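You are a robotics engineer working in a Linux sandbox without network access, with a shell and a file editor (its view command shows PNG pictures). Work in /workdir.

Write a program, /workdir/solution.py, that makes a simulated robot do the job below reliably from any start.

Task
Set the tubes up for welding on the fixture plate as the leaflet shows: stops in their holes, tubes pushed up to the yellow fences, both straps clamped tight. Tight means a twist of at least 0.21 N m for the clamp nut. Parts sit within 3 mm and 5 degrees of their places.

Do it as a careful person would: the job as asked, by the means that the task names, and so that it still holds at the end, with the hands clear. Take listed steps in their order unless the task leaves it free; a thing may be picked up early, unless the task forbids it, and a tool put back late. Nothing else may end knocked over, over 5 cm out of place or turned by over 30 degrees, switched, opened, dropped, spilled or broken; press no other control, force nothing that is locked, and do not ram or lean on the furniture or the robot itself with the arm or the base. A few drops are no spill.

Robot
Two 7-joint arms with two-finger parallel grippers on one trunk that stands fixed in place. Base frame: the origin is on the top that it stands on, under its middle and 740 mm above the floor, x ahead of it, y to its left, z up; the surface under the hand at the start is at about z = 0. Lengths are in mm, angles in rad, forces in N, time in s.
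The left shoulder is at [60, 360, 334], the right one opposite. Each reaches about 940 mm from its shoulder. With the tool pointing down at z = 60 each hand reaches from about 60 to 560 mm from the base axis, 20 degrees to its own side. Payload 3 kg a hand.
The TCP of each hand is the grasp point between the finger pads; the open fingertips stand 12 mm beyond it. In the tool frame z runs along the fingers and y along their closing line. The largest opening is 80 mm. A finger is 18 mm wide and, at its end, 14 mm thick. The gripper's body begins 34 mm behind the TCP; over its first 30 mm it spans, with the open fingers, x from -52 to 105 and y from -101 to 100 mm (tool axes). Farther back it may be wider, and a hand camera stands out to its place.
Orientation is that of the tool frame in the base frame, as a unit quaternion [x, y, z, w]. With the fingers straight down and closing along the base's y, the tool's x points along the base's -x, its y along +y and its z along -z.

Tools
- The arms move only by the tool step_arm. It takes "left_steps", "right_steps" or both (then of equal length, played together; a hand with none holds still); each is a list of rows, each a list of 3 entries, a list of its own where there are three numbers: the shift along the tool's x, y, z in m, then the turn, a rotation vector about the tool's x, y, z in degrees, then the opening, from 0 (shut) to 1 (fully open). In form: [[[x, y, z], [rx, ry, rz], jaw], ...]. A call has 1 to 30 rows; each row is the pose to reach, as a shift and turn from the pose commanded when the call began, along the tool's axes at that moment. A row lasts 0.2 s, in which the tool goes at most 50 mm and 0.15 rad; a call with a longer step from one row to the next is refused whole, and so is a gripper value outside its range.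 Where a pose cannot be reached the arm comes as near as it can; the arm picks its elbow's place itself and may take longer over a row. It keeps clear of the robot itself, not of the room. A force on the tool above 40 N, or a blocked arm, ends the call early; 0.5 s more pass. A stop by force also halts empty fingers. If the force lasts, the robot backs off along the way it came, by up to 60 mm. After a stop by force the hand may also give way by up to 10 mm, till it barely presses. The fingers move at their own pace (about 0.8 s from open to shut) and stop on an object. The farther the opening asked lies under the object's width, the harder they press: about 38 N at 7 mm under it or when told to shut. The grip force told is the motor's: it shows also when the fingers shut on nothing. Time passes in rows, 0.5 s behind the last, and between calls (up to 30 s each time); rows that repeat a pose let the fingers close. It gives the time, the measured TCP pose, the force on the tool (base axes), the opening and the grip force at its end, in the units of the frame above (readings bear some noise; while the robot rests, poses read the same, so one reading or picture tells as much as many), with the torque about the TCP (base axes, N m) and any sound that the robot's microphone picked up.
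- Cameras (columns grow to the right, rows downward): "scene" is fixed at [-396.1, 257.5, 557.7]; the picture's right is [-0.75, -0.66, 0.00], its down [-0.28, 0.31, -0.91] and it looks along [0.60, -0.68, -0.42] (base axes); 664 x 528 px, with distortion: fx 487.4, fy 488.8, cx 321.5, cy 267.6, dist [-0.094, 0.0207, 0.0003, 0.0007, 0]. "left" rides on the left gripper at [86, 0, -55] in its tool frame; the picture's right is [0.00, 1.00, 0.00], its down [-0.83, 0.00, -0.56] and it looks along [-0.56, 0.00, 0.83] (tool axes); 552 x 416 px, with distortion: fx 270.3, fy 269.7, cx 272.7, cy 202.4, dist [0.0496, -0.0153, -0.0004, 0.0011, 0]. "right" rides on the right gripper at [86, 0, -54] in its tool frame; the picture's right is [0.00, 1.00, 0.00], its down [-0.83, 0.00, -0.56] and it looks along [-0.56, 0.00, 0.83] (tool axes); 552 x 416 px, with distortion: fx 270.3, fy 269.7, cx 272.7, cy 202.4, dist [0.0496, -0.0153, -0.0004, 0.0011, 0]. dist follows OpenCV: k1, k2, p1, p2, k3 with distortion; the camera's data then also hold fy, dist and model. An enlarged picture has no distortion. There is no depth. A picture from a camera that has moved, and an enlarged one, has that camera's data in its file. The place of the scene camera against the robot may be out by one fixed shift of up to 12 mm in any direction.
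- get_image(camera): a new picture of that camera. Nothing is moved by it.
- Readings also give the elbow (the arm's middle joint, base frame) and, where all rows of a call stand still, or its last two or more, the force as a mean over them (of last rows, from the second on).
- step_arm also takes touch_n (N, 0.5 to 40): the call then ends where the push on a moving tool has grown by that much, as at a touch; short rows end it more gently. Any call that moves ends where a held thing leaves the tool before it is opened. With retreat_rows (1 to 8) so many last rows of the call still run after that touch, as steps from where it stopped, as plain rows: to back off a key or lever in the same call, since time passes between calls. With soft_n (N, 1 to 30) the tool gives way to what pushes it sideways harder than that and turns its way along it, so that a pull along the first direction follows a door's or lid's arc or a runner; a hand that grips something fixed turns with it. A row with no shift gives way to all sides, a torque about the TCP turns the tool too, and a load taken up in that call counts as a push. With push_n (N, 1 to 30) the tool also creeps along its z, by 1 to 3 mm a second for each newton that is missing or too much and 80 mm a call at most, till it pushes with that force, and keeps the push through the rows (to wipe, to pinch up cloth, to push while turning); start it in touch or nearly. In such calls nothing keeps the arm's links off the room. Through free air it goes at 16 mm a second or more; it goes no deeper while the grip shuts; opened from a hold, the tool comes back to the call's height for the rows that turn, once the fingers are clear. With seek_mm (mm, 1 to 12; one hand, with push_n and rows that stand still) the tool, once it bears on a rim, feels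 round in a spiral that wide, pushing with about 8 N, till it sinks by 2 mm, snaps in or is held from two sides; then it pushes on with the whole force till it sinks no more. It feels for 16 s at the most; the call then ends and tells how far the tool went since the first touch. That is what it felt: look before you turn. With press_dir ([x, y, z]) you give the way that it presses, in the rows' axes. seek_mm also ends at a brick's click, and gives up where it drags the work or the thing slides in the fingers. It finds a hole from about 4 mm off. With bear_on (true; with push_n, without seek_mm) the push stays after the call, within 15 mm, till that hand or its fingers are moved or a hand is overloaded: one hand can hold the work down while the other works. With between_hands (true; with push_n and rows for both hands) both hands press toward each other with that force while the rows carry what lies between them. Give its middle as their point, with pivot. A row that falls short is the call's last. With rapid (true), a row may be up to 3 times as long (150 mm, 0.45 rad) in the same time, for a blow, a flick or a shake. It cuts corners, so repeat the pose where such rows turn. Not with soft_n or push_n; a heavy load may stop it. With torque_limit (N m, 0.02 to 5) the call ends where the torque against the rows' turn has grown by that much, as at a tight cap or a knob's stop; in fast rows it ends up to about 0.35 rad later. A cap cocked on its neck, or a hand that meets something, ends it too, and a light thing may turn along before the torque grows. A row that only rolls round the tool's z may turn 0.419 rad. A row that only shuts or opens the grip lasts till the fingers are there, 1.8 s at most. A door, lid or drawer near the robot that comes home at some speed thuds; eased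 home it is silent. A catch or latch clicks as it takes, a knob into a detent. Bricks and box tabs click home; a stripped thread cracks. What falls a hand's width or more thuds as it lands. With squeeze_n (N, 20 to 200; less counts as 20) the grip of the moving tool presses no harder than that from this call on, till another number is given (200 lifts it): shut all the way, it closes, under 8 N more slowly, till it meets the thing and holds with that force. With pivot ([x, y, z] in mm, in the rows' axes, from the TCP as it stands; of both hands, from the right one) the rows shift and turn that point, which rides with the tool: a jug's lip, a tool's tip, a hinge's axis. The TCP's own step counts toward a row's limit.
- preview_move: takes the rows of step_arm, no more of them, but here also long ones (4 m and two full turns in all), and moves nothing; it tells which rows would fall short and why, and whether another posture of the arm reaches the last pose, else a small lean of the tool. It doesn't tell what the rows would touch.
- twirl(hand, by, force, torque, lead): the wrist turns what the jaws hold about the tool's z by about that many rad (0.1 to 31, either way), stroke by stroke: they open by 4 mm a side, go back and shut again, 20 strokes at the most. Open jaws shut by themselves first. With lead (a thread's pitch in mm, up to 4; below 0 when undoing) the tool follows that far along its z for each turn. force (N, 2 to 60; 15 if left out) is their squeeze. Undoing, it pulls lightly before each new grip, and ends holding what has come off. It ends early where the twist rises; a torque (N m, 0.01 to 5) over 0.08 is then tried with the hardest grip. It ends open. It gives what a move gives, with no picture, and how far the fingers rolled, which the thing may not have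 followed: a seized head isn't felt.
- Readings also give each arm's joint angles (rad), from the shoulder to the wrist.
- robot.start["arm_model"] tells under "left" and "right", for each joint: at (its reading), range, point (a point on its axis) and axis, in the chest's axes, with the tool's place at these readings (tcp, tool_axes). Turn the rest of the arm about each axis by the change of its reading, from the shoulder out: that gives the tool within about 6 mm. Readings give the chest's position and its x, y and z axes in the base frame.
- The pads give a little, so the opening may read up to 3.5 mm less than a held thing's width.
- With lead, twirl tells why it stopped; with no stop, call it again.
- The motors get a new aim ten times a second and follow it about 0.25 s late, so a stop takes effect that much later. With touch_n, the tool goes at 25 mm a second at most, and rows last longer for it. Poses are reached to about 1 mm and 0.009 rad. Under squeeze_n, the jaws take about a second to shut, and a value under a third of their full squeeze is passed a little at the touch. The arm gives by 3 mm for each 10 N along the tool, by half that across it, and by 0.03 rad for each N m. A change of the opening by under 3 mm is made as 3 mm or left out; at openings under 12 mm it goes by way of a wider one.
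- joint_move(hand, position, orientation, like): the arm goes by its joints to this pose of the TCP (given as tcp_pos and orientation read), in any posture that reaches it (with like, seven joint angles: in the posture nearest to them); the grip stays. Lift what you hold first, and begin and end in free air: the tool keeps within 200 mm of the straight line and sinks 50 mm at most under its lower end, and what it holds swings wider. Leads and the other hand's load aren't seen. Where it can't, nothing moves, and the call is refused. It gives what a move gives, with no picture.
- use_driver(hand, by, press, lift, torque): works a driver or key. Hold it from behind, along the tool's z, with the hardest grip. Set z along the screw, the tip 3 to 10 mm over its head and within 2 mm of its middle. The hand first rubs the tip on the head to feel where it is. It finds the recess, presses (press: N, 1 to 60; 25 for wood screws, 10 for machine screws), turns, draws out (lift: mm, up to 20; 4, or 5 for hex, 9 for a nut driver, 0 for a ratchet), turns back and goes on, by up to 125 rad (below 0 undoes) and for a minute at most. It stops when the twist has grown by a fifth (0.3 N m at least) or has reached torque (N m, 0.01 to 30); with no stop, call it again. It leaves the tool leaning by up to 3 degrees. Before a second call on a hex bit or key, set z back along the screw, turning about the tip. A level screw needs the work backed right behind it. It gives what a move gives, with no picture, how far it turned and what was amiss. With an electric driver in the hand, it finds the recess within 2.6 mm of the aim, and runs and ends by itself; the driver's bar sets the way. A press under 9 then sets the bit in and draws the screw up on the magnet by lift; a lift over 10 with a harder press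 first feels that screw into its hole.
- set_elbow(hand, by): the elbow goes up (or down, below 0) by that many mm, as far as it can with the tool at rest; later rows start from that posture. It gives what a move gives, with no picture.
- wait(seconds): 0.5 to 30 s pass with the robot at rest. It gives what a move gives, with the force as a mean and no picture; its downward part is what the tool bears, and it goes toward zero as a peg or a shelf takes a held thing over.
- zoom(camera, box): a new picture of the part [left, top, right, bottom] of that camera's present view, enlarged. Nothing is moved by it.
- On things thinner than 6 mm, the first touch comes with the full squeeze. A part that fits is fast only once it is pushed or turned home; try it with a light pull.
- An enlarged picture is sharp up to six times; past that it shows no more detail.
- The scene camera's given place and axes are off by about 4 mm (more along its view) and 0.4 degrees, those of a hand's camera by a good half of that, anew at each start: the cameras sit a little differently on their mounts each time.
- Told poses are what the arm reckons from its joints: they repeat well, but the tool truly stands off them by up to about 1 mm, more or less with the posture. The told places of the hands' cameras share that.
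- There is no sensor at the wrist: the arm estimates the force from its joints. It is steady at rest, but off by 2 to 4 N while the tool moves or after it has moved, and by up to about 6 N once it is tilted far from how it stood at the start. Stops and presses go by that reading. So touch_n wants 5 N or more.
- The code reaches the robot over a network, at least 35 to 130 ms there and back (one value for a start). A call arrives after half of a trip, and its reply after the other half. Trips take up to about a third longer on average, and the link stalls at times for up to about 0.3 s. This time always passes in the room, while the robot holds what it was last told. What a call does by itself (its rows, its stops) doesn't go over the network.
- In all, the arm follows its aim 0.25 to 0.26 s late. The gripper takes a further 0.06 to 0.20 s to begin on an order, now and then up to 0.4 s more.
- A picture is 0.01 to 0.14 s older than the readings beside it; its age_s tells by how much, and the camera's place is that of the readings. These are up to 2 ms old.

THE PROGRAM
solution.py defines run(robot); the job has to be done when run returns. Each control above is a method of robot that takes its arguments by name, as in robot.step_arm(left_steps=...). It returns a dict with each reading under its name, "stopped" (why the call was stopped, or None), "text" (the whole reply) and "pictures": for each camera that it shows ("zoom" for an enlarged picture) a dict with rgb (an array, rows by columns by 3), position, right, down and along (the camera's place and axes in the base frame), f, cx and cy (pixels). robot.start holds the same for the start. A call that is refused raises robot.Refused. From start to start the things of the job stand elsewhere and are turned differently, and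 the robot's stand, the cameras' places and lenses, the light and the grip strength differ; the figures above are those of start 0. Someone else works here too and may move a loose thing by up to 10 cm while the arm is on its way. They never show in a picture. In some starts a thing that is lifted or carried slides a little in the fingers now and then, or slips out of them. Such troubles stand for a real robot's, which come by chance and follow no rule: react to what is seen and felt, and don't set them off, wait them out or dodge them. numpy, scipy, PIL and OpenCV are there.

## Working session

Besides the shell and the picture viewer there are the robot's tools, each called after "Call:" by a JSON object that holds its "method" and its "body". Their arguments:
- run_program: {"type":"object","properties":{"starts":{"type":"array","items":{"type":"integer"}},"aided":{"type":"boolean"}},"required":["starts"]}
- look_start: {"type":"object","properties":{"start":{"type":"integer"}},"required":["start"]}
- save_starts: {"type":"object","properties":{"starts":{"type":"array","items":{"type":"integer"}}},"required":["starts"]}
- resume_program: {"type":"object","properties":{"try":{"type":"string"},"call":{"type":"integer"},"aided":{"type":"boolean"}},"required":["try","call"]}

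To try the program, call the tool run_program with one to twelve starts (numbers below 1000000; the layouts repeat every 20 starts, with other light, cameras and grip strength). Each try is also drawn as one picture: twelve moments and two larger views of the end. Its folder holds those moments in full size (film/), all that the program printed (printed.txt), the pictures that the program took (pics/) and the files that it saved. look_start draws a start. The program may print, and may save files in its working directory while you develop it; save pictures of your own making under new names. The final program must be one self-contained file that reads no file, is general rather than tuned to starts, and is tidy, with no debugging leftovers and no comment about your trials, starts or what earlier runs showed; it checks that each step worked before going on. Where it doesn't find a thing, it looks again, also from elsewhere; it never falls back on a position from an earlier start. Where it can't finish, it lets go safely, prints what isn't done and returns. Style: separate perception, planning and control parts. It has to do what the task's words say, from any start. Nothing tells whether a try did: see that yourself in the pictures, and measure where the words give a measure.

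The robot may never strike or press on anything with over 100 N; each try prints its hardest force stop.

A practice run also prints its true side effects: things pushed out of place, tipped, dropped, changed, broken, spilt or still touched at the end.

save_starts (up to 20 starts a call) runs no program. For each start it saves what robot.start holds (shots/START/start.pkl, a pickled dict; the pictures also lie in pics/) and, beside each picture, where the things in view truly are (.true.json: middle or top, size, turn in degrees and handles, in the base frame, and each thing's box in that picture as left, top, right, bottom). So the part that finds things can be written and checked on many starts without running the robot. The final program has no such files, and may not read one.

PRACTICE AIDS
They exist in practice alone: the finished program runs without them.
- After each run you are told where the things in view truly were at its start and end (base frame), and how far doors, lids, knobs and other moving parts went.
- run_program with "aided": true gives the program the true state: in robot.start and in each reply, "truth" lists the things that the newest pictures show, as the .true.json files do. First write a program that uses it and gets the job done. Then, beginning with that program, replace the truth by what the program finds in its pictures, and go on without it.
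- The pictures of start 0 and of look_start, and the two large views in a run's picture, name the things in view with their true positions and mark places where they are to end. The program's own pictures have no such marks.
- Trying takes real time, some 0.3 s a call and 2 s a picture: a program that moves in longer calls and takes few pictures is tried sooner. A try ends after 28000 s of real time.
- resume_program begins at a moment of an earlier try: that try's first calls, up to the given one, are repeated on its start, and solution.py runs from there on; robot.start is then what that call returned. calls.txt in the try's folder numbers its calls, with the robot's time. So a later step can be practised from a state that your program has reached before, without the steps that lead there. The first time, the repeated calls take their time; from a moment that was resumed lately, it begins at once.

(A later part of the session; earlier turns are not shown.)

Call:
{"method": "run_program", "body": {"starts": [0,1,2,4,5,6,7,8,9,10,11,18], "aided": true}}

```text
start 0: the program ran to its end; ended at 1643 s after 854 calls; force stops 0; side effects: none; picture: runs/055_start0/film.png
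truly, at the start (base frame, mm): long tube middle [454.0, -92.0, 13.0], turned 9.0 degrees; long tube middle [318.0, -186.0, 13.0], turned 1.0 degrees; short tube middle [191.0, -261.0, 13.0], turned -8.0 degrees; short tube middle [404.0, -257.0, 13.0], turned -177.0 degrees; short tube middle [515.0, -806.0, 13.0], turned 179.0 degrees; round stop middle [87.0, -527.0, 17.0], turned -150.0 degrees; round stop middle [168.0, -803.0, 17.0], turned -122.0 degrees; round stop middle [37.0, -731.0, 17.0], turned -91.0 degrees; round stop middle [163.0, -556.0, 17.0], turned -136.0 degrees; round stop middle [93.0, -780.0, 17.0], turned 41.0 degrees; round stop middle [68.0, -592.0, 17.0], turned -51.0 degrees; clamp strap middle [458.0, -704.0, 6.0], turned -85.0 degrees; clamp strap middle [415.0, -752.0, 6.0], turned -92.0 degrees; clamp nut middle [491.0, -436.0, 6.0], turned -119.0 degrees; clamp nut middle [472.0, -543.0, 6.0], turned 152.0 degrees; stop block middle [260.0, -765.0, 9.0], turned -90.0 degrees
truly, at the end (base frame, mm): long tube middle [390.0, -465.0, 33.0], turned -90.0 degrees; long tube middle [241.0, -465.0, 33.0], turned 90.0 degrees; short tube middle [316.0, -439.0, 33.0], turned 0.0 degrees; short tube middle [316.0, -340.0, 33.0], turned 180.0 degrees; short tube middle [316.0, -590.0, 33.0], turned 0.0 degrees; round stop middle [315.0, -615.0, 26.0], turned -75.0 degrees; round stop middle [315.0, -415.0, 26.0], turned 29.0 degrees; round stop middle [215.0, -365.0, 26.0], turned 44.0 degrees; round stop middle [315.0, -565.0, 26.0], turned 74.0 degrees; round stop middle [215.0, -565.0, 26.0], turned 41.0 degrees; round stop middle [315.0, -465.0, 26.0], turned 99.0 degrees; clamp strap middle [314.0, -365.0, 51.0], turned 90.0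 degrees; clamp strap middle [316.0, -516.0, 51.0], turned -90.0 degrees; clamp nut middle [315.0, -515.0, 63.0], turned 3.0 degrees; clamp nut middle [315.0, -365.0, 63.0], turned 31.0 degrees; stop block middle [260.0, -765.0, 9.0], turned -90.0 degrees
DROP long tube (388,-163,110.4 y159 p-4)
Looking again: the long tube is not in the fingers.
Looking again: the short tube sits askew in the fingers.
DROP strap (91,-712,80.5 y91 p8)
Looking again: the strap is not in the fingers.
DROP strap (384,-444,111.5 y-2 p-15)
Looking again: the strap is not in the fingers.
DROP nut (498,-452,106.7 y-45 p-21)
Looking again: the nut is not in the fingers.
The tubes are set up and both straps are clamped.

start 1: the program ran to its end; ended at 1974 s after 1021 calls; force stops 0; side effects: none; picture: runs/055_start1/film.png
truly, at the start (base frame, mm): long tube middle [525.0, -3.0, 13.0], turned -178.0 degrees; long tube middle [365.0, -60.0, 13.0], turned 0.0 degrees; short tube middle [184.0, -111.0, 13.0], turned -179.0 degrees; short tube middle [371.0, -148.0, 13.0], turned -24.0 degrees; short tube middle [398.0, -722.0, 13.0], turned -36.0 degrees; round stop middle [381.0, -640.0, 17.0], turned 90.0 degrees; round stop middle [291.0, -769.0, 17.0], turned 176.0 degrees; round stop middle [475.0, -364.0, 17.0], turned 6.0 degrees; round stop middle [340.0, -574.0, 12.0], turned 2.0 degrees; clamp strap middle [425.0, -601.0, 6.0], turned -89.0 degrees; clamp strap middle [502.0, -648.0, 6.0], turned -89.0 degrees; clamp nut middle [464.0, -277.0, 6.0], turned -140.0 degrees; clamp nut middle [471.0, -506.0, 6.0], turned 43.0 degrees; rubber glide middle [486.0, 94.0, 6.0], turned -90.0 degrees; rubber glide middle [414.0, 94.0, 6.0], turned -90.0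 degrees; welding leaflet middle [632.0, -348.0, 133.0], turned -89.0 degrees
truly, at the end (base frame, mm): long tube middle [241.0, -365.0, 33.0], turned -90.0 degrees; long tube middle [390.0, -365.0, 33.0], turned -90.0 degrees; short tube middle [316.0, -339.0, 33.0], turned -180.0 degrees; short tube middle [316.0, -240.0, 33.0], turned 180.0 degrees; short tube middle [316.0, -490.0, 33.0], turned 0.0 degrees; round stop middle [315.0, -465.0, 26.0], turned 165.0 degrees; round stop middle [315.0, -315.0, 26.0], turned 147.0 degrees; round stop middle [315.0, -515.0, 26.0], turned 67.0 degrees; round stop middle [215.0, -265.0, 26.0], turned -115.0 degrees; round stop middle [315.0, -365.0, 26.0], turned 15.0 degrees; round stop middle [215.0, -465.0, 26.0], turned -78.0 degrees; clamp strap middle [315.0, -265.0, 51.0], turned -90.0 degrees; clamp strap middle [315.0, -416.0, 51.0], turned -90.0 degrees; clamp nut middle [315.0, -265.0, 63.0], turned 148.0 degrees; clamp nut middle [315.0, -415.0, 63.0], turned -113.0 degrees; stop block middle [260.0, -665.0, 9.0], turned -90.0 degrees
DROP stop (411,-680,100.9 y50 p19)
Looking again: the stop is not in the fingers.
DROP stop (520,-524,102.4 y4 p-30)
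Looking again: the stop is not in the fingers.
Planning anew: the stop at (121, -615) lies otherwise than it seemed.
Looking again: the stop does not go down into its place.
DROP long tube (375,-201,175.0 y85 p8)
Looking again: the long tube is not in the fingers.
DROP long tube (501,-119,189.8 y1 p-27)
Looking again: the long tube is not in the fingers.
Looking again: the short tube is not in the fingers.
The tubes are set up and both straps are clamped.

start 2: the program ran to its end; ended at 2482 s after 1063 calls; force stops 0; side effects: none; picture: runs/055_start2/film.png
truly, at the start (base frame, mm): long tube middle [398.0, 6.0, 13.0], turned -172.0 degrees; long tube middle [372.0, -67.0, 13.0], turned -1.0 degrees; short tube middle [381.0, -138.0, 13.0], turned 23.0 degrees; short tube middle [474.0, -362.0, 13.0], turned 75.0 degrees; round stop middle [347.0, -645.0, 17.0], turned -121.0 degrees; round stop middle [421.0, -598.0, 17.0], turned -136.0 degrees; round stop middle [341.0, -706.0, 17.0], turned -163.0 degrees; round stop middle [368.0, -578.0, 17.0], turned 43.0 degrees; clamp strap middle [414.0, -768.0, 6.0], turned -90.0 degrees; clamp strap middle [571.0, -646.0, 6.0], turned -93.0 degrees; clamp nut middle [469.0, -586.0, 6.0], turned -179.0 degrees; clamp nut middle [487.0, -503.0, 6.0], turned -128.0 degrees; rubber glide middle [486.0, 94.0, 6.0], turned -90.0 degrees; welding leaflet middle [638.0, -360.0, 133.0], turned -89.0 degrees; rubber glide middle [414.0, 94.0, 6.0], turned -90.0 degrees; rubber glide middle [486.0, 166.0, 6.0], turned -90.0 degrees
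truly, at the end (base frame, mm): long tube middle [390.0, -365.0, 33.0], turned 90.0 degrees; long tube middle [241.0, -365.0, 33.0], turned -90.0 degrees; short tube middle [316.0, -240.0, 33.0], turned 0.0 degrees; short tube middle [316.0, -491.0, 33.0], turned 180.0 degrees; short tube middle [316.0, -340.0, 33.0], turned 180.0 degrees; round stop middle [315.0, -515.0, 26.0], turned 86.0 degrees; round stop middle [315.0, -315.0, 26.0], turned -105.0 degrees; round stop middle [215.0, -465.0, 26.0], turned 62.0 degrees; round stop middle [215.0, -265.0, 26.0], turned -137.0 degrees; round stop middle [315.0, -365.0, 26.0], turned 163.0 degrees; round stop middle [315.0, -465.0, 26.0], turned 44.0 degrees; clamp strap middle [315.0, -415.0, 51.0], turned -90.0 degrees; clamp strap middle [315.0, -265.0, 51.0], turned 90.0 degrees; clamp nut middle [315.0, -265.0, 63.0], turned 55.0 degrees; clamp nut middle [462.0, -506.0, 15.0], turned -107.0 degrees; knurled foot middle [259.0, 94.0, 24.0], turned -90.0 degrees
DROP stop (388,-684,101.6 y56 p19)
Looking again: the stop is not in the fingers.
DROP long tube (394,-146,102.4 y29 p12)
Looking again: the long tube is not in the fingers.
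DROP short tube (524,-470,127.6 y-156 p27)
Looking again: the short tube is not in the fingers.
DROP nut (489,-561,78.4 y156 p5)
Looking again: the nut is not in the fingers.
Looking again: the nut at (523, -538) is no longer there.
Looking again: the nut at (522, -538) is no longer there.
Looking again: no loose nut is to be seen.
Looking again: no loose nut is to be seen.
Looking again: no loose nut is to be seen.
Looking again: no loose nut is to be seen.
Looking again: no loose nut is to be seen.
Looking again: no loose nut is to be seen.
Looking again: no loose nut is to be seen.
Looking again: no loose nut is to be seen.
Looking again: no loose nut is to be seen.
Looking again: no loose nut is to be seen.
The job is not finished: the attempts with the nut have run out.
Not done: put in (nut), tighten (nut), check (nut).

start 4: the program ran to its end; ended at 2443 s after 1135 calls; force stops 0; side effects: none; picture: runs/055_start4/film.png
truly, at the start (base frame, mm): long tube middle [341.0, -199.0, 13.0], turned -5.0 degrees; long tube middle [365.0, -260.0, 13.0], turned 0.0 degrees; short tube middle [297.0, -352.0, 13.0], turned 8.0 degrees; short tube middle [484.0, -421.0, 13.0], turned -94.0 degrees; short tube middle [478.0, -823.0, 13.0], turned 9.0 degrees; round stop middle [165.0, -470.0, 17.0], turned 124.0 degrees; round stop middle [442.0, -677.0, 17.0], turned -75.0 degrees; round stop middle [583.0, -907.0, 17.0], turned 21.0 degrees; round stop middle [100.0, -530.0, 17.0], turned 119.0 degrees; round stop middle [96.0, -789.0, 17.0], turned -29.0 degrees; round stop middle [418.0, -982.0, 17.0], turned 156.0 degrees; clamp strap middle [266.0, -755.0, 6.0], turned -90.0 degrees; clamp strap middle [93.0, -656.0, 6.0],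 turned 12.0 degrees; clamp nut middle [448.0, -323.0, 6.0], turned -10.0 degrees; clamp nut middle [490.0, -581.0, 6.0], turned 43.0 degrees; rubber glide middle [486.0, -34.0, 6.0], turned -90.0 degrees
truly, at the end (base frame, mm): long tube middle [241.0, -565.0, 33.0], turned 90.0 degrees; long tube middle [390.0, -565.0, 33.0], turned -90.0 degrees; short tube middle [316.0, -440.0, 33.0], turned 180.0 degrees; short tube middle [316.0, -690.0, 33.0], turned -180.0 degrees; short tube middle [316.0, -540.0, 33.0], turned 180.0 degrees; round stop middle [215.0, -465.0, 26.0], turned 64.0 degrees; round stop middle [315.0, -515.0, 26.0], turned -45.0 degrees; round stop middle [315.0, -565.0, 26.0], turned 127.0 degrees; round stop middle [315.0, -715.0, 26.0], turned -132.0 degrees; round stop middle [215.0, -665.0, 26.0], turned -28.0 degrees; round stop middle [315.0, -665.0, 26.0], turned 175.0 degrees; clamp strap middle [315.0, -615.0, 51.0], turned 89.0 degrees; clamp strap middle [315.0, -465.0, 51.0], turned 90.0 degrees; clamp nut middle [315.0, -465.0, 63.0], turned 60.0 degrees; clamp nut middle [315.0, -615.0, 63.0], turned -21.0 degrees; stop block middle [261.0, -865.0, 9.0], turned -90.0 degrees
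Looking again: the stop does not go down into its place.
Looking again: the stop is not in the fingers.
DROP stop (329,-708,128.1 y5 p-29)
Looking again: the stop is not in the fingers.
DROP stop (535,-882,181.2 y-83 p-26)
Looking again: the stop is not in the fingers.
DROP long tube (408,-623,159.8 y-63 p-26)
Looking again: the long tube is not in the fingers.
Looking again: the long tube at (498, -599) is no longer there.
Looking again: the long tube at (499, -599) is no longer there.
Planning anew: there is less room for the hand than it seemed.
Planning anew: there is less room for the hand than it seemed.
Looking again: no long tube can be gripped.
Planning anew: there is less room for the hand than it seemed.
DROP strap (161,-834,138.0 y-12 p-11)
Looking again: the strap is not in the fingers.
Looking again: the strap at (163, -874) is no longer there.
The tubes are set up and both straps are clamped.

start 5: the program ran to its end; ended at 1715 s after 914 calls; force stops 0; side effects: none; picture: runs/055_start5/film.png
truly, at the start (base frame, mm): long tube middle [383.0, 13.0, 13.0], turned -10.0 degrees; long tube middle [358.0, -63.0, 13.0], turned -1.0 degrees; short tube middle [238.0, -151.0, 13.0], turned -134.0 degrees; short tube middle [475.0, -175.0, 13.0], turned 97.0 degrees; short tube middle [485.0, -751.0, 13.0], turned -12.0 degrees; round stop middle [419.0, -557.0, 17.0], turned 118.0 degrees; round stop middle [388.0, -687.0, 17.0], turned -84.0 degrees; round stop middle [364.0, -755.0, 17.0], turned -86.0 degrees; round stop middle [502.0, -364.0, 17.0], turned 5.0 degrees; clamp strap middle [423.0, -602.0, 6.0], turned -91.0 degrees; clamp strap middle [417.0, -647.0, 6.0], turned -90.0 degrees; clamp nut middle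 [479.0, -534.0, 6.0], turned 158.0 degrees; clamp nut middle [488.0, -287.0, 6.0], turned 33.0 degrees; welding leaflet middle [639.0, -357.0, 133.0], turned -92.0 degrees; stop block middle [260.0, -665.0, 9.0], turned -90.0 degrees; rubber glide middle [486.0, 94.0, 6.0], turned -90.0 degrees
truly, at the end (base frame, mm): long tube middle [241.0, -365.0, 33.0], turned 90.0 degrees; long tube middle [390.0, -366.0, 33.0], turned -90.0 degrees; short tube middle [316.0, -340.0, 33.0], turned -180.0 degrees; short tube middle [316.0, -240.0, 33.0], turned 0.0 degrees; short tube middle [316.0, -490.0, 33.0], turned 180.0 degrees; round stop middle [215.0, -265.0, 26.0], turned 170.0 degrees; round stop middle [315.0, -365.0, 26.0], turned -99.0 degrees; round stop middle [315.0, -515.0, 26.0], turned 49.0 degrees; round stop middle [215.0, -465.0, 26.0], turned -145.0 degrees; round stop middle [315.0, -315.0, 26.0], turned 35.0 degrees; round stop middle [315.0, -465.0, 26.0], turned -148.0 degrees; clamp strap middle [314.0, -265.0, 51.0], turned -90.0 degrees; clamp strap middle [316.0, -415.0, 51.0], turned -90.0 degrees; clamp nut middle [315.0, -265.0, 63.0], turned 49.0 degrees; clamp nut middle [315.0, -415.0, 63.0], turned -154.0 degrees; stop block middle [260.0, -665.0, 9.0], turned -90.0 degrees
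DROP stop (236,-265,100.6 y-111 p-6)
Looking again: the stop is not in the fingers.
DROP strap (448,-101,112.4 y0 p-22)
Looking again: the strap is not in the fingers.
DROP strap (526,-375,165.8 y0 p-35)
Looking again: the strap is not in the fingers.
DROP nut (495,-281,72.5 y14 p-4)
Looking again: the nut is not in the fingers.
The tubes are set up and both straps are clamped.

start 6: the program ran to its end; ended at 2051 s after 1057 calls; force stops 1, the hardest at 49 N; side effects: none; picture: runs/055_start6/film.png
truly, at the start (base frame, mm): long tube middle [308.0, -92.0, 13.0], turned -5.0 degrees; long tube middle [277.0, -167.0, 13.0], turned -176.0 degrees; short tube middle [343.0, -259.0, 13.0], turned 145.0 degrees; short tube middle [477.0, -391.0, 13.0], turned 56.0 degrees; round stop middle [560.0, -742.0, 17.0], turned 32.0 degrees; round stop middle [335.0, -711.0, 17.0], turned 22.0 degrees; round stop middle [221.0, -881.0, 17.0], turned -41.0 degrees; round stop middle [499.0, -692.0, 17.0], turned -125.0 degrees; round stop middle [398.0, -711.0, 17.0], turned -71.0 degrees; clamp strap middle [445.0, -634.0, 6.0], turned -1.0 degrees; clamp strap middle [438.0, -824.0, 6.0], turned -71.0 degrees; clamp nut middle [495.0, -494.0, 6.0], turned 4.0 degrees; clamp nut middle [508.0, -628.0, 6.0], turned 115.0 degrees; rubber glide middle [486.0, -6.0, 6.0], turned -90.0 degrees; welding leaflet middle [639.0, -460.0, 133.0], turned -90.0 degrees; rubber glide middle [486.0, 66.0, 6.0], turned -90.0 degrees
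truly, at the end (base frame, mm): long tube middle [241.0, -465.0, 33.0], turned 90.0 degrees; long tube middle [390.0, -466.0, 33.0], turned -90.0 degrees; short tube middle [316.0, -340.0, 33.0], turned 0.0 degrees; short tube middle [316.0, -590.0, 33.0], turned 180.0 degrees; short tube middle [316.0, -441.0, 33.0], turned 0.0 degrees; round stop middle [315.0, -415.0, 26.0], turned -43.0 degrees; round stop middle [215.0, -365.0, 26.0], turned 158.0 degrees; round stop middle [315.0, -465.0, 26.0], turned -71.0 degrees; round stop middle [215.0, -565.0, 26.0], turned 10.0 degrees; round stop middle [315.0, -615.0, 26.0], turned -149.0 degrees; round stop middle [315.0, -565.0, 26.0], turned 39.0 degrees; clamp strap middle [315.0, -364.0, 51.0], turned 90.0 degrees; clamp strap middle [315.0, -515.0, 51.0], turned -90.0 degrees; clamp nut middle [315.0, -365.0, 63.0], turned -125.0 degrees; clamp nut middle [315.0, -515.0, 63.0], turned -165.0 degrees; stop block middle [260.0, -765.0, 9.0], turned -90.0 degrees
DROP stop (258,-488,93.6 y144 p-3)
Looking again: the stop is not in the fingers.
DROP stop (365,-648,93.5 y0 p-20)
Looking again: the stop is not in the fingers.
DROP stop (149,-731,132.0 y14 p57)
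Looking again: the stop is not in the fingers.
Looking again: the short tube sits askew in the fingers.
Looking again: the strap at (445, -634) is no longer there.
DROP nut (490,-547,183.2 y-17 p-11)
Looking again: the nut is not in the fingers.
Looking again: the nut is not in the fingers.
Looking again: the nut is not in the fingers.
The tubes are set up and both straps are clamped.

start 7: the program ran to its end; ended at 992 s after 441 calls; force stops 0; side effects: none; picture: runs/055_start7/film.png
truly, at the start (base frame, mm): long tube middle [503.0, -107.0, 13.0], turned 5.0 degrees; long tube middle [512.0, -182.0, 13.0], turned -2.0 degrees; short tube middle [331.0, -258.0, 13.0], turned 3.0 degrees; short tube middle [405.0, -820.0, 13.0], turned 0.0 degrees; round stop middle [173.0, -469.0, 17.0], turned -62.0 degrees; round stop middle [145.0, -665.0, 17.0], turned -79.0 degrees; round stop middle [398.0, -868.0, 17.0], turned -49.0 degrees; round stop middle [127.0, -572.0, 17.0], turned -104.0 degrees; round stop middle [349.0, -754.0, 17.0], turned -69.0 degrees; round stop middle [67.0, -673.0, 17.0], turned -101.0 degrees; clamp strap middle [418.0, -665.0, 6.0], turned -86.0 degrees; clamp strap middle [520.0, -758.0, 6.0], turned -85.0 degrees; clamp nut middle [475.0, -535.0, 6.0], turned -29.0 degrees; clamp nut middle [479.0, -461.0, 6.0], turned 23.0 degrees; stop block middle [260.0, -765.0, 9.0], turned -90.0 degrees; rubber glide middle [486.0, -6.0, 6.0], turned -90.0 degrees
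truly, at the end (base frame, mm): long tube middle [503.0, -107.0, 13.0], turned 5.0 degrees; long tube middle [512.0, -182.0, 13.0], turned -2.0 degrees; short tube middle [207.0, -166.0, 13.0], turned 67.0 degrees; short tube middle [331.0, -258.0, 13.0], turned 3.0 degrees; short tube middle [405.0, -820.0, 13.0], turned 0.0 degrees; round stop middle [120.0, -719.0, 17.0], turned -153.0 degrees; round stop middle [215.0, -565.0, 26.0], turned -94.0 degrees; round stop middle [315.0, -465.0, 26.0], turned -54.0 degrees; round stop middle [315.0, -415.0, 26.0], turned -45.0 degrees; round stop middle [315.0, -565.0, 26.0], turned 70.0 degrees; round stop middle [215.0, -365.0, 26.0], turned 3.0 degrees; clamp strap middle [418.0, -665.0, 6.0], turned -86.0 degrees; clamp strap middle [520.0, -758.0, 6.0], turned -85.0 degrees; clamp nut middle [475.0, -535.0, 6.0], turned -29.0 degrees; clamp nut middle [479.0, -461.0, 6.0], turned 23.0 degrees; knurled foot middle [259.0, -6.0, 24.0], turned -90.0 degrees
Looking again: the stop is not in the fingers.
Looking again: the stop is not in the fingers.
Looking again: the stop at (393, -855) is no longer there.
Looking again: the stop does not go down into its place.
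Planning anew: the stop at (298, -165) lies otherwise than it seemed.
Looking again: no stop can be gripped.
Looking again: no stop can be gripped.
Looking again: no stop can be gripped.
Looking again: no stop can be gripped.
Looking again: no stop can be gripped.
Looking again: no stop can be gripped.
Looking again: no stop can be gripped.
Looking again: no stop can be gripped.
Looking again: no stop can be gripped.
Looking again: no stop can be gripped.
The job is not finished: the attempts with the stop have run out.
Not done: put in (stop), put in (long tube), push home (long tube), put in (long tube), push back (long tube), put in (short tube)

start 8: the program ran to its end; ended at 866 s after 353 calls; force stops 0; side effects: none; picture: runs/055_start8/film.png
truly, at the start (base frame, mm): long tube middle [274.0, -77.0, 13.0], turned -4.0 degrees; long tube middle [424.0, -150.0, 13.0], turned -1.0 degrees; short tube middle [203.0, -201.0, 13.0], turned -8.0 degrees; short tube middle [476.0, -257.0, 13.0], turned -90.0 degrees; short tube middle [517.0, -815.0, 13.0], turned 176.0 degrees; round stop middle [468.0, -653.0, 17.0], turned 28.0 degrees; round stop middle [125.0, -576.0, 17.0], turned -82.0 degrees; round stop middle [112.0, -798.0, 17.0], turned -98.0 degrees; round stop middle [96.0, -621.0, 17.0], turned -3.0 degrees; round stop middle [159.0, -690.0, 17.0], turned 73.0 degrees; clamp strap middle [472.0, -713.0, 6.0], turned -87.0 degrees; clamp strap middle [412.0, -763.0, 6.0], turned -92.0 degrees; clamp nut middle [310.0, -255.0, 6.0], turned -17.0 degrees; rubber glide middle [486.0, -6.0, 6.0], turned -90.0 degrees; rubber glide middle [486.0, 66.0, 6.0], turned -90.0 degrees; rubber glide middle [414.0, -6.0, 6.0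], turned -90.0 degrees
truly, at the end (base frame, mm): long tube middle [274.0, -77.0, 13.0], turned -4.0 degrees; long tube middle [424.0, -150.0, 13.0], turned -1.0 degrees; short tube middle [203.0, -201.0, 13.0], turned -8.0 degrees; short tube middle [476.0, -257.0, 13.0], turned -90.0 degrees; round stop middle [315.0, -415.0, 26.0], turned -49.0 degrees; round stop middle [391.0, -881.0, 12.0], turned 86.0 degrees; round stop middle [215.0, -565.0, 26.0], turned 143.0 degrees; round stop middle [315.0, -465.0, 26.0], turned -151.0 degrees; round stop middle [215.0, -365.0, 26.0], turned -63.0 degrees; round stop middle [416.0, -557.0, 52.0], turned -115.0 degrees; clamp nut middle [310.0, -255.0, 6.0], turned -17.0 degrees; clamp nut middle [450.0, -563.0, 6.0], turned -80.0 degrees; welding leaflet middle [624.0, -459.0, 133.0], turned -87.0 degrees; stop block middle [260.0, -765.0, 9.0], turned -90.0 degrees; upturned stool frame middle [335.0, 315.0, 60.0], turned -90.0 degrees; feet leaflet middle [629.0, 315.0, 133.0], turned -90.0 degrees
Looking again: the stop at (159, -690) is no longer there.
Looking again: the stop is not in the fingers.
DROP stop (395,-774,93.1 y17 p32)
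Looking again: the stop is not in the fingers.
DROP stop (387,-540,132.3 y-139 p-38)
Looking again: the stop is not in the fingers.
Planning anew: the stop at (419, -540) lies otherwise than it seemed.
Looking again: the stop at (419, -540) is no longer there.
Looking again: the stop at (394, -869) is no longer there.
Planning anew: the stop at (395, -877) lies otherwise than it seemed.
Looking again: the stop at (395, -877) is no longer there.
Planning anew: the stop at (424, -561) lies otherwise than it seemed.
Planning anew: the stop at (422, -559) lies otherwise than it seemed.
Planning anew: the stop at (426, -559) lies otherwise than it seemed.
Planning anew: the stop at (417, -557) lies otherwise than it seemed.
Planning anew: the stop at (425, -559) lies otherwise than it seemed.
Planning anew: the stop at (417, -557) lies otherwise than it seemed.
Planning anew: the stop at (424, -558) lies otherwise than it seemed.
The job is not finished: the attempts with the stop have run out.
Not done: put in (stop), put in (stop), put in (long tube), push home (long tube), put in (long tube), push back (long tube), put

start 9: the program ran to its end; ended at 2195 s after 953 calls; force stops 0; side effects: none; picture: runs/055_start9/film.png
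truly, at the start (base frame, mm): long tube middle [557.0, -107.0, 13.0], turned 180.0 degrees; long tube middle [370.0, -154.0, 13.0], turned -1.0 degrees; short tube middle [247.0, -250.0, 13.0], turned -36.0 degrees; short tube middle [468.0, -286.0, 13.0], turned 89.0 degrees; short tube middle [68.0, -589.0, 13.0], turned -111.0 degrees; round stop middle [165.0, -483.0, 17.0], turned 49.0 degrees; round stop middle [81.0, -729.0, 17.0], turned 127.0 degrees; round stop middle [23.0, -763.0, 17.0], turned -98.0 degrees; round stop middle [106.0, -461.0, 17.0], turned -175.0 degrees; round stop middle [448.0, -754.0, 17.0], turned -128.0 degrees; round stop middle [206.0, -658.0, 17.0], turned 21.0 degrees; clamp strap middle [558.0, -759.0, 6.0], turned -46.0 degrees; clamp strap middle [439.0, -654.0, 6.0], turned -88.0 degrees; clamp nut middle [363.0, -771.0, 6.0], turned -110.0 degrees; clamp nut middle [497.0, -608.0, 6.0], turned 85.0 degrees; rubber glide middle [486.0, -6.0, 6.0], turned -90.0 degrees
truly, at the end (base frame, mm): long tube middle [241.0, -465.0, 33.0], turned -90.0 degrees; long tube middle [390.0, -465.0, 33.0], turned 90.0 degrees; short tube middle [316.0, -589.0, 33.0], turned 0.0 degrees; short tube middle [316.0, -340.0, 33.0], turned 0.0 degrees; short tube middle [316.0, -440.0, 33.0], turned 0.0 degrees; round stop middle [315.0, -465.0, 26.0], turned -55.0 degrees; round stop middle [215.0, -365.0, 26.0], turned -98.0 degrees; round stop middle [315.0, -415.0, 26.0], turned -39.0 degrees; clamp strap middle [314.0, -365.0, 51.0], turned -90.0 degrees; clamp strap middle [315.0, -515.0, 51.0], turned 90.0 degrees; clamp nut middle [369.0, -514.0, 63.0], turned -77.0 degrees; clamp nut middle [315.0, -365.0, 63.0], turned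 -51.0 degrees; knurled foot middle [331.0, -6.0, 24.0], turned -90.0 degrees; knurled foot middle [259.0, -6.0, 24.0], turned -90.0 degrees; knurled foot middle [331.0, 66.0, 24.0], turned -90.0 degrees; knurled foot middle [259.0, 66.0, 24.0], turned -90.0 degrees
DROP stop (509,-704,104.5 y103 p-19)
Looking again: the stop is not in the fingers.
DROP short tube (507,-263,187.9 y-168 p47)
Looking again: the short tube is not in the fingers.
DROP strap (594,-750,144.8 y-135 p-3)
Looking again: the strap is not in the fingers.
DROP nut (374,-519,174.6 y-31 p-7)
Looking again: the nut is not in the fingers.
Looking again: no loose nut is to be seen.
Looking again: no loose nut is to be seen.
Looking again: no loose nut is to be seen.
Looking again: no loose nut is to be seen.
Looking again: no loose nut is to be seen.
Looking again: no loose nut is to be seen.
Looking again: no loose nut is to be seen.
Looking again: no loose nut is to be seen.
Looking again: no loose nut is to be seen.
The job is not finished: the attempts with the nut have run out.
Not done: put in (nut), tighten (nut), check (nut).

start 10: the program ran to its end; ended at 2194 s after 1050 calls; force stops 2, the hardest at 50 N; side effects: none; picture: runs/055_start10/film.png
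truly, at the start (base frame, mm): long tube middle [429.0, 5.0, 13.0], turned -7.0 degrees; long tube middle [340.0, -56.0, 13.0], turned 1.0 degrees; short tube middle [287.0, -143.0, 13.0], turned 154.0 degrees; short tube middle [508.0, -124.0, 13.0], turned -4.0 degrees; short tube middle [472.0, -710.0, 13.0], turned -11.0 degrees; round stop middle [354.0, -557.0, 17.0], turned 23.0 degrees; round stop middle [492.0, -502.0, 17.0], turned -165.0 degrees; round stop middle [150.0, -511.0, 12.0], turned 90.0 degrees; round stop middle [88.0, -591.0, 17.0], turned 11.0 degrees; round stop middle [150.0, -626.0, 17.0], turned -139.0 degrees; round stop middle [340.0, -699.0, 17.0], turned 93.0 degrees; clamp strap middle [433.0, -609.0, 6.0], turned -85.0 degrees; clamp strap middle [425.0, -656.0, 6.0], turned -90.0 degrees; clamp nut middle [486.0, -444.0, 6.0], turned 96.0 degrees; clamp nut middle [462.0, -245.0, 6.0], turned -161.0 degrees; rubber glide middle [486.0, 94.0, 6.0], turned -90.0 degrees
truly, at the end (base frame, mm): long tube middle [241.0, -365.0, 33.0], turned -90.0 degrees; long tube middle [390.0, -366.0, 33.0], turned -90.0 degrees; short tube middle [316.0, -341.0, 33.0], turned 0.0 degrees; short tube middle [316.0, -240.0, 33.0], turned 0.0 degrees; short tube middle [316.0, -491.0, 33.0], turned 180.0 degrees; round stop middle [315.0, -365.0, 26.0], turned 143.0 degrees; round stop middle [215.0, -265.0, 26.0], turned 74.0 degrees; round stop middle [315.0, -465.0, 26.0], turned 29.0 degrees; round stop middle [215.0, -465.0, 26.0], turned -78.0 degrees; round stop middle [315.0, -315.0, 26.0], turned -101.0 degrees; round stop middle [315.0, -515.0, 26.0], turned 176.0 degrees; clamp strap middle [315.0, -264.0, 51.0], turned -90.0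 degrees; clamp strap middle [315.0, -415.0, 51.0], turned -90.0 degrees; clamp nut middle [486.0, -444.0, 6.0], turned 96.0 degrees; clamp nut middle [324.0, -296.0, 34.0], turned 170.0 degrees; knurled foot middle [331.0, 94.0, 24.0], turned -90.0 degrees
Looking again: the stop at (354, -557) is no longer there.
Looking again: the stop at (338, -700) is no longer there.
Planning anew: the stop at (390, -753) lies otherwise than it seemed.
DROP stop (147,-521,72.0 y92 p-13)
Looking again: the stop is not in the fingers.
DROP long tube (358,-195,177.9 y88 p8)
Looking again: the long tube is not in the fingers.
Looking again: the long tube at (425, 7) is no longer there.
Looking again: the long tube at (429, 9) is no longer there.
Looking again: the long tube at (429, 4) is no longer there.
DROP strap (496,-336,156.0 y-88 p18)
Looking again: the strap is not in the fingers.
DROP nut (440,-136,105.0 y-7 p-5)
Looking again: the nut is not in the fingers.
Looking again: the nut is not in the fingers.
Looking again: the nut at (488, -443) is no longer there.
Looking again: the nut at (487, -443) is no longer there.
Looking again: the nut at (490, -441) is no longer there.
Looking again: the nut at (489, -439) is no longer there.
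Looking again: the nut at (488, -443) is no longer there.
Looking again: the nut at (488, -443) is no longer there.
Planning anew: there is less room for the hand than it seemed.
Planning anew: what had to make way goes back first.
Looking again: the nut at (313, -284) is no longer there.
Looking again: the nut at (488, -442) is no longer there.
Looking again: the nut at (324, -296) is no longer there.
The job is not finished: the attempts with the nut have run out.
Not done: put in (nut), tighten (nut), put in (nut), tighten (nut), check (nut).

start 11: the program ran to its end; ended at 1792 s after 884 calls; force stops 0; side effects: none; picture: runs/055_start11/film.png
truly, at the start (base frame, mm): long tube middle [419.0, -76.0, 13.0], turned -1.0 degrees; long tube middle [323.0, -143.0, 13.0], turned 7.0 degrees; short tube middle [455.0, -244.0, 13.0], turned -10.0 degrees; short tube middle [428.0, -836.0, 13.0], turned 155.0 degrees; round stop middle [144.0, -550.0, 17.0], turned 4.0 degrees; round stop middle [44.0, -823.0, 17.0], turned 82.0 degrees; round stop middle [270.0, -878.0, 17.0], turned 127.0 degrees; round stop middle [465.0, -484.0, 17.0], turned -138.0 degrees; round stop middle [518.0, -543.0, 17.0], turned 116.0 degrees; round stop middle [502.0, -615.0, 17.0], turned -118.0 degrees; clamp strap middle [81.0, -654.0, 6.0], turned -10.0 degrees; clamp strap middle [425.0, -756.0, 6.0], turned -90.0 degrees; clamp nut middle [478.0, -329.0, 6.0], turned -18.0 degrees; clamp nut middle [548.0, -716.0, 6.0], turned 30.0 degrees; rubber glide middle [486.0, -6.0, 6.0], turned -90.0 degrees; rubber glide middle [486.0, 66.0, 6.0], turned -90.0 degrees
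truly, at the end (base frame, mm): long tube middle [241.0, -466.0, 33.0], turned -90.0 degrees; long tube middle [390.0, -465.0, 33.0], turned 90.0 degrees; short tube middle [316.0, -439.0, 33.0], turned -180.0 degrees; short tube middle [316.0, -340.0, 33.0], turned 180.0 degrees; short tube middle [316.0, -590.0, 33.0], turned 0.0 degrees; round stop middle [215.0, -365.0, 26.0], turned 94.0 degrees; round stop middle [315.0, -465.0, 26.0], turned -158.0 degrees; round stop middle [315.0, -565.0, 26.0], turned -125.0 degrees; round stop middle [315.0, -615.0, 26.0], turned -123.0 degrees; round stop middle [215.0, -565.0, 26.0], turned 117.0 degrees; round stop middle [315.0, -415.0, 26.0], turned -103.0 degrees; clamp strap middle [315.0, -514.0, 51.0], turned 90.0 degrees; clamp strap middle [315.0, -364.0, 51.0], turned -90.0 degrees; clamp nut middle [315.0, -515.0, 63.0], turned 109.0 degrees; clamp nut middle [315.0, -365.0, 63.0], turned -140.0 degrees; stop block middle [260.0, -765.0, 9.0], turned -90.0 degrees
DROP stop (449,-440,131.5 y100 p23)
Looking again: the stop is not in the fingers.
Planning anew: the stop at (143, -740) lies otherwise than it seemed.
Looking again: the long tube is not in the fingers.
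DROP short tube (488,-204,163.2 y178 p26)
Looking again: the short tube is not in the fingers.
DROP strap (229,-604,94.0 y135 p0)
Looking again: the strap is not in the fingers.
DROP nut (502,-337,84.1 y-14 p-10)
Looking again: the nut is not in the fingers.
The tubes are set up and both straps are clamped.

start 18: the program ran to its end; ended at 1661 s after 769 calls; force stops 0; side effects: none; picture: runs/055_start18/film.png
truly, at the start (base frame, mm): long tube middle [374.0, 4.0, 13.0], turned 1.0 degrees; long tube middle [294.0, -54.0, 13.0], turned 0.0 degrees; short tube middle [237.0, -153.0, 13.0], turned -157.0 degrees; short tube middle [423.0, -328.0, 13.0], turned -109.0 degrees; short tube middle [352.0, -716.0, 13.0], turned -1.0 degrees; round stop middle [411.0, -512.0, 17.0], turned -92.0 degrees; round stop middle [345.0, -581.0, 12.0], turned -1.0 degrees; round stop middle [400.0, -557.0, 17.0], turned 22.0 degrees; round stop middle [369.0, -656.0, 17.0], turned -157.0 degrees; round stop middle [296.0, -595.0, 17.0], turned -54.0 degrees; clamp strap middle [443.0, -603.0, 6.0], turned 91.0 degrees; clamp strap middle [430.0, -761.0, 6.0], turned -89.0 degrees; clamp nut middle [438.0, -177.0, 6.0], turned 94.0 degrees; clamp nut middle [438.0, -438.0, 6.0], turned -103.0 degrees; welding leaflet middle [580.0, -356.0, 133.0], turned -93.0 degrees; rubber glide middle [436.0, 94.0, 6.0], turned -90.0 degrees
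truly, at the end (base frame, mm): long tube middle [340.0, -365.0, 33.0], turned -90.0 degrees; long tube middle [191.0, -372.0, 33.0], turned 90.0 degrees; short tube middle [266.0, -240.0, 33.0], turned 180.0 degrees; short tube middle [434.0, -327.0, 13.0], turned -105.0 degrees; short tube middle [265.0, -340.0, 33.0], turned 180.0 degrees; round stop middle [265.0, -515.0, 26.0], turned 120.0 degrees; round stop middle [165.0, -265.0, 26.0], turned -149.0 degrees; round stop middle [265.0, -315.0, 26.0], turned 112.0 degrees; round stop middle [265.0, -365.0, 26.0], turned -83.0 degrees; round stop middle [265.0, -465.0, 26.0], turned -44.0 degrees; clamp nut middle [434.0, -173.0, 6.0], turned 95.0 degrees; knurled foot middle [209.0, 94.0, 24.0], turned -90.0 degrees; knurled foot middle [281.0, 94.0, 24.0], turned -90.0 degrees; knurled foot middle [209.0, 166.0, 24.0], turned -90.0 degrees; foot block middle [245.0, 130.0, 11.0], turned -90.0 degrees; knurled foot middle [281.0, 166.0, 24.0], turned -90.0 degrees
DROP stop (316,-551,118.1 y12 p12)
Looking again: the stop is not in the fingers.
DROP long tube (432,-227,169.3 y47 p-25)
Looking again: the long tube is not in the fingers.
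Planning anew: there is less room for the hand than it seemed.
Looking again: the long tube sits askew in the fingers.
DROP short tube (328,-43,154.6 y-72 p23)
Looking again: the short tube is not in the fingers.
Looking again: no short tube can be gripped.
Looking again: no short tube can be gripped.
Looking again: no short tube can be gripped.
Looking again: no short tube can be gripped.
Looking again: no short tube can be gripped.
Looking again: no short tube can be gripped.
Looking again: no short tube can be gripped.
Looking again: no short tube can be gripped.
Looking again: no short tube can be gripped.
Looking again: no short tube can be gripped.
The job is not finished: the attempts with the short tube have run out.
Not done: put in (short tube), look over (long tube), push home (short tube), push home (long tube), check (long tube), put in (st
```

```bash
cd /workdir
for s in 2 7 8; do echo "=== $s"; grep -E "MISS|ODD|DROP|PRINT|stock" runs/055_start$s/log.txt | cut -c1-170 | awk '!/no loose|no stop can/' | head -42; done
```

```text
=== 2
  48 stock v12 76s [6, 2, 3, 2, 2] plate [ 364.83 -265.78   20.27] clutter []
 123 DROP stop (388,-684,101.6 y56 p19)
 126 PRINT Looking again: the stop is not in the fingers.
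 147 stock v21 13s [5, 2, 3, 2, 2] plate [ 364.83 -265.78   20.27] clutter []
 147 ODD the stop at (396, -728) [ 396.02 -727.63   12.27] [-1.  0. -0.]
 368 DROP long tube (394,-146,102.4 y29 p12)
 372 PRINT Looking again: the long tube is not in the fingers.
 392 stock v40 17s [0, 2, 3, 2, 2] plate [ 364.83 -265.78   20.27] clutter []
 392 ODD the long tube at (377, -97) [376.79 -97.09  30.65] [0.1  0.01 0.99]
 654 DROP short tube (524,-470,127.6 y-156 p27)
 657 PRINT Looking again: the short tube is not in the fingers.
 688 stock v61 25s [0, 0, 2, 2, 1] plate [ 364.83 -265.78   20.27] clutter [[460.0, -505.0, 15.0], [-30.0, -668.0, 60.0]]
 688 MISS clamp nut [462.0, -506.0, 15.0] -107.0 90 [-4.0, 34.0] [ 468.21 -586.71    6.27] [ 0. -0.  1.]
 726 stock v67 78s [0, 0, 2, 2, 1] plate [ 364.83 -265.78   20.27] clutter [[460.0, -505.0, 13.0], [-30.0, -668.0, 60.0]]
 726 MISS clamp nut [462.0, -506.0, 15.0] -107.0 90 [-4.0, 34.0] [ 468.28 -586.7     6.27] [ 0. -0.  1.]
1079 DROP nut (489,-561,78.4 y156 p5)
1082 PRINT Looking again: the nut is not in the fingers.
1106 stock v98 36s [0, 0, 0, 0, 1] plate [ 364.83 -265.78   20.27] clutter []
1106 MISS clamp nut [462.0, -506.0, 15.0] -107.0 90 [-4.0, 34.0] [ 523.26 -535.79    6.27] [0. 0. 1.]
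1144 stock v104 36s [0, 0, 0, 0, 2] plate [ 364.83 -265.78   20.27] clutter []
1144 MISS clamp nut [462.0, -506.0, 15.0] -107.0 90 [-4.0, 34.0] [ 523.16 -535.61    6.27] [0. 0. 1.]
1144 ODD the nut at (523, -538) [ 523.4  -538.24   26.27] [0. 0. 1.]
1171 PRINT Looking again: the nut at (523, -538) is no longer there.
1191 stock v111 12s [0, 0, 0, 0, 2] plate [ 364.83 -265.78   20.27] clutter [[460.0, -505.0, 15.0]]
1191 MISS clamp nut [462.0, -506.0, 15.0] -107.0 90 [-4.0, 34.0] [ 523.05 -535.96    6.27] [0. 0. 1.]
1191 ODD the nut at (522, -538) [ 522.44 -538.01   26.27] [ 0. -0.  1.]
1209 PRINT Looking again: the nut at (522, -538) is no longer there.
1229 stock v118 26s [0, 0, 0, 0, 1] plate [ 364.83 -265.78   20.27] clutter []
1229 MISS clamp nut [462.0, -506.0, 15.0] -107.0 90 [-4.0, 34.0] [ 523.15 -535.96    6.27] [-0.  0.  1.]
1274 stock v124 30s [0, 0, 0, 0, 1] plate [ 364.83 -265.78   20.27] clutter [[-30.0, -668.0, 62.0]]
1274 MISS clamp nut [462.0, -506.0, 15.0] -107.0 90 [-4.0, 34.0] [ 523.34 -535.61    6.27] [0. 0. 1.]
1706 stock v133 24s [0, 0, 0, 0, 0] plate [ 364.83 -265.78   20.27] clutter [[-30.0, -612.0, 60.0], [-30.0, -558.0, 62.0]]
1706 MISS clamp nut [462.0, -506.0, 15.0] -107.0 90 [-4.0, 34.0] [ 314.83 -265.67   63.27] [0. 0. 1.]
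1740 stock v139 48s [0, 0, 0, 0, 0] plate [ 364.83 -265.78   20.27] clutter [[-30.0, -612.0, 60.0], [-30.0, -558.0, 62.0]]
1740 MISS clamp nut [462.0, -506.0, 15.0] -107.0 90 [-4.0, 34.0] [ 314.83 -265.67   63.27] [0. 0. 1.]
1788 stock v145 29s [0, 0, 0, 0, 0] plate [ 364.83 -265.78   20.27] clutter []
1788 MISS clamp nut [462.0, -506.0, 15.0] -107.0 90 [-4.0, 34.0] [ 314.83 -265.67   63.27] [0. 0. 1.]
1823 stock v151 37s [0, 0, 0, 0, 0] plate [ 364.83 -265.78   20.27] clutter []
1823 MISS clamp nut [462.0, -506.0, 15.0] -107.0 90 [-4.0, 34.0] [ 314.83 -265.67   63.27] [0. 0. 1.]
1868 stock v157 19s [0, 0, 0, 0, 0] plate [ 364.83 -265.78   20.27] clutter [[460.0, -507.0, 15.0]]
1868 MISS clamp nut [462.0, -506.0, 15.0] -107.0 90 [-4.0, 34.0] [ 314.83 -265.67   63.27] [0. 0. 1.]
1903 stock v163 28s [0, 0, 0, 0, 0] plate [ 364.83 -265.78   20.27] clutter []
=== 7
  44 stock v12 45s [6, 2, 3, 2, 2] plate [ 364.87 -364.63   20.01] clutter []
 117 PRINT Looking again: the stop is not in the fingers.
 138 stock v21 30s [5, 2, 3, 2, 2] plate [ 364.87 -364.63   20.01] clutter []
 138 ODD the stop at (358, -793) [ 357.91 -793.08   12.01] [-1.  0. -0.]
 227 PRINT Looking again: the stop is not in the fingers.
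 252 stock v32 18s [3, 2, 3, 2, 2] plate [ 364.87 -364.63   20.01] clutter []
 252 MISS round stop [312.0, -632.0, 37.0] 133.0 180 [20.0, 55.0] [ 215.11 -564.81   25.76] [0. 0. 1.]
 252 ODD the stop at (358, -793) [ 358.01 -793.24   12.01] [-1.  0. -0.]
 252 ODD the stop at (393, -855) [ 393.5  -854.96   43.01] [ 0. -0.  1.]
 276 PRINT Looking again: the stop at (393, -855) is no longer there.
 307 stock v39 25s [3, 2, 3, 2, 2] plate [ 364.87 -364.63   20.01] clutter [[-30.0, -657.0, 62.0]]
 307 ODD the stop at (436, -859) [ 436.32 -859.28   12.01] [-1.  0.  0.]
 307 ODD the stop at (357, -793) [ 357.09 -792.96   12.01] [-1.  0. -0.]
 307 ODD the stop at (311, -630) [ 311.11 -630.05   43.01] [ 0. -0.  1.]
 391 PRINT Looking again: the stop does not go down into its place.
 430 stock v49 14s [3, 2, 3, 2, 2] plate [ 364.87 -364.63   20.01] clutter []
 430 ODD the stop at (357, -793) [ 357.11 -792.65   12.01] [-1.  0. -0.]
 430 ODD the stop at (436, -859) [ 436.38 -858.99   12.01] [-1.  0.  0.]
 430 ODD the stop at (120, -719) [ 119.64 -719.42   11.51] [ 0. -0. -1.]
 520 PRINT Planning anew: the stop at (298, -165) lies otherwise than it seemed.
 606 stock v64 37s [1, 2, 3, 2, 2] plate [ 364.87 -364.63   20.01] clutter []
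 606 ODD the stop at (120, -720) [ 120.09 -719.8    11.51] [ 0. -0. -1.]
 654 stock v70 17s [1, 2, 3, 2, 2] plate [ 364.87 -364.63   20.01] clutter [[-29.0, -658.0, 62.0]]
 654 ODD the stop at (121, -719) [ 120.89 -719.47   11.51] [ 0. -0. -1.]
 692 stock v76 40s [1, 2, 3, 2, 2] plate [ 364.87 -364.63   20.01] clutter []
 692 ODD the stop at (120, -719) [ 119.77 -719.15   11.51] [ 0. -0. -1.]
 733 stock v82 32s [1, 2, 3, 2, 2] plate [ 364.87 -364.63   20.01] clutter []
 733 ODD the stop at (120, -719) [ 119.55 -719.29   11.51] [ 0. -0. -1.]
 774 stock v88 13s [1, 2, 3, 2, 2] plate [ 364.87 -364.63   20.01] clutter []
 774 ODD the stop at (121, -719) [ 120.62 -719.33   11.51] [ 0. -0. -1.]
 822 stock v94 51s [1, 2, 3, 2, 2] plate [ 364.87 -364.63   20.01] clutter [[-30.0, -655.0, 62.0]]
 822 ODD the stop at (120, -719) [ 119.88 -719.24   11.51] [ 0. -0. -1.]
 862 stock v100 21s [1, 2, 3, 2, 2] plate [ 364.87 -364.63   20.01] clutter []
 862 ODD the stop at (120, -720) [ 119.62 -719.53   11.51] [ 0. -0. -1.]
 901 stock v106 43s [1, 2, 3, 2, 2] plate [ 364.87 -364.63   20.01] clutter []
 901 ODD the stop at (120, -720) [ 119.56 -719.65   11.51] [ 0. -0. -1.]
 944 stock v112 20s [1, 2, 3, 2, 2] plate [ 364.87 -364.63   20.01] clutter []
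 944 ODD the stop at (121, -719) [ 120.8  -719.02   11.51] [ 0. -0. -1.]
 992 stock v118 29s [1, 2, 3, 2, 2] plate [ 364.87 -364.63   20.01] clutter [[-30.0, -655.0, 62.0]]
 992 ODD the stop at (120, -719) [ 120.34 -719.22   11.51] [ 0. -0. -1.]
 992 PRINT The job is not finished: the attempts with the stop have run out.
 992 PRINT Not done: put in (stop), put in (long tube), push home (long tube), put in (long tube), push back (long tube), put in (short tube), put in (short tube), put in
=== 8
  45 stock v12 75s [6, 2, 3, 2, 2] plate [ 364.78 -365.1    20.27] clutter []
  70 PRINT Looking again: the stop at (159, -690) is no longer there.
  92 stock v19 33s [6, 2, 3, 2, 2] plate [ 364.78 -365.1    20.27] clutter []
  92 ODD the stop at (74, -662) [  73.79 -662.12   12.27] [-1. -0.  0.]
 125 PRINT Looking again: the stop is not in the fingers.
 150 stock v26 14s [6, 2, 3, 2, 2] plate [ 364.78 -365.1    20.27] clutter []
 150 ODD the stop at (74, -662) [  73.73 -662.36   12.27] [-1. -0.  0.]
 150 ODD the stop at (108, -840) [ 107.65 -839.92   12.27] [-1.  0. -0.]
 221 DROP stop (395,-774,93.1 y17 p32)
 224 PRINT Looking again: the stop is not in the fingers.
 254 stock v35 40s [5, 2, 3, 2, 1] plate [ 364.78 -365.1    20.27] clutter [[-34.0, -655.0, 62.0]]
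 254 MISS clamp nut [310.0, -255.0, 6.0] -17.0 0 [0.0, 12.0] [ 449.71 -562.86    6.27] [ 0. -0.  1.]
 254 ODD the stop at (108, -839) [ 107.73 -838.62   12.27] [-1.  0. -0.]
 254 ODD the stop at (74, -662) [  74.02 -662.23   12.27] [-1. -0.  0.]
 254 ODD the stop at (396, -882) [ 396.21 -881.72   12.27] [-1.  0.  0.]
 294 stock v41 25s [5, 2, 3, 2, 2] plate [ 364.78 -365.1    20.27] clutter [[-34.0, -655.0, 62.0]]
 294 ODD the stop at (74, -662) [  73.94 -662.32   12.27] [-1. -0.  0.]
 294 ODD the stop at (108, -838) [ 107.64 -838.42   12.27] [-1.  0. -0.]
 294 ODD the stop at (396, -882) [ 396.25 -881.85   12.27] [-1.  0.  0.]
 403 DROP stop (387,-540,132.3 y-139 p-38)
 406 PRINT Looking again: the stop is not in the fingers.
 429 stock v52 69s [3, 2, 3, 2, 2] plate [ 364.78 -365.1    20.27] clutter []
 429 MISS round stop [416.0, -557.0, 52.0] -115.0 91 [35.0, 69.0] [ 422.   -560.82   37.52] [-0.  0.  1.]
 429 ODD the stop at (108, -838) [ 107.78 -838.31   12.27] [-1.  0. -0.]
 429 ODD the stop at (397, -882) [ 396.67 -881.65   12.27] [-1.  0.  0.]
 429 ODD the stop at (422, -561) [ 422.   -560.82   43.27] [-0.  0.  1.]
 465 PRINT Planning anew: the stop at (419, -540) lies otherwise than it seemed.
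 475 PRINT Looking again: the stop at (419, -540) is no longer there.
 501 stock v60 29s [3, 2, 3, 2, 2] plate [ 364.78 -365.1    20.27] clutter []
 501 MISS round stop [416.0, -557.0, 52.0] -115.0 91 [35.0, 69.0] [ 314.8  -415.13   26.02] [0. 0. 1.]
 501 ODD the stop at (108, -839) [ 107.8  -839.25   12.27] [-1.  0. -0.]
 501 ODD the stop at (394, -869) [ 393.53 -869.1    32.27] [-1. -0.  0.]
 501 ODD the stop at (397, -881) [ 397.31 -881.35   12.27] [-1.  0.  0.]
 599 PRINT Looking again: the stop at (394, -869) is no longer there.
 630 stock v71 55s [2, 2, 3, 2, 1] plate [ 364.78 -365.1    20.27] clutter [[-33.0, -653.0, 62.0]]
 630 MISS round stop [416.0, -557.0, 52.0] -115.0 91 [35.0, 69.0] [ 314.82 -465.13   26.02] [0. 0. 1.]
 630 MISS clamp nut [310.0, -255.0, 6.0] -17.0 0 [0.0, 12.0] [ 449.7  -562.95    6.27] [0. 0. 1.]
 630 ODD the stop at (396, -882) [ 395.98 -881.79   12.27] [-1.  0.  0.]
 630 ODD the stop at (400, -875) [ 399.68 -874.52   32.27] [-1. -0. -0.]
 673 stock v77 63s [2, 2, 3, 2, 2] plate [ 364.78 -365.1    20.27] clutter [[-33.0, -653.0, 62.0]]
 673 MISS round stop [416.0, -557.0, 52.0] -115.0 91 [35.0, 69.0] [ 314.82 -465.13   26.02] [0. 0. 1.]
 673 ODD the stop at (396, -882) [ 395.93 -881.79   12.27] [-1.  0.  0.]
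```

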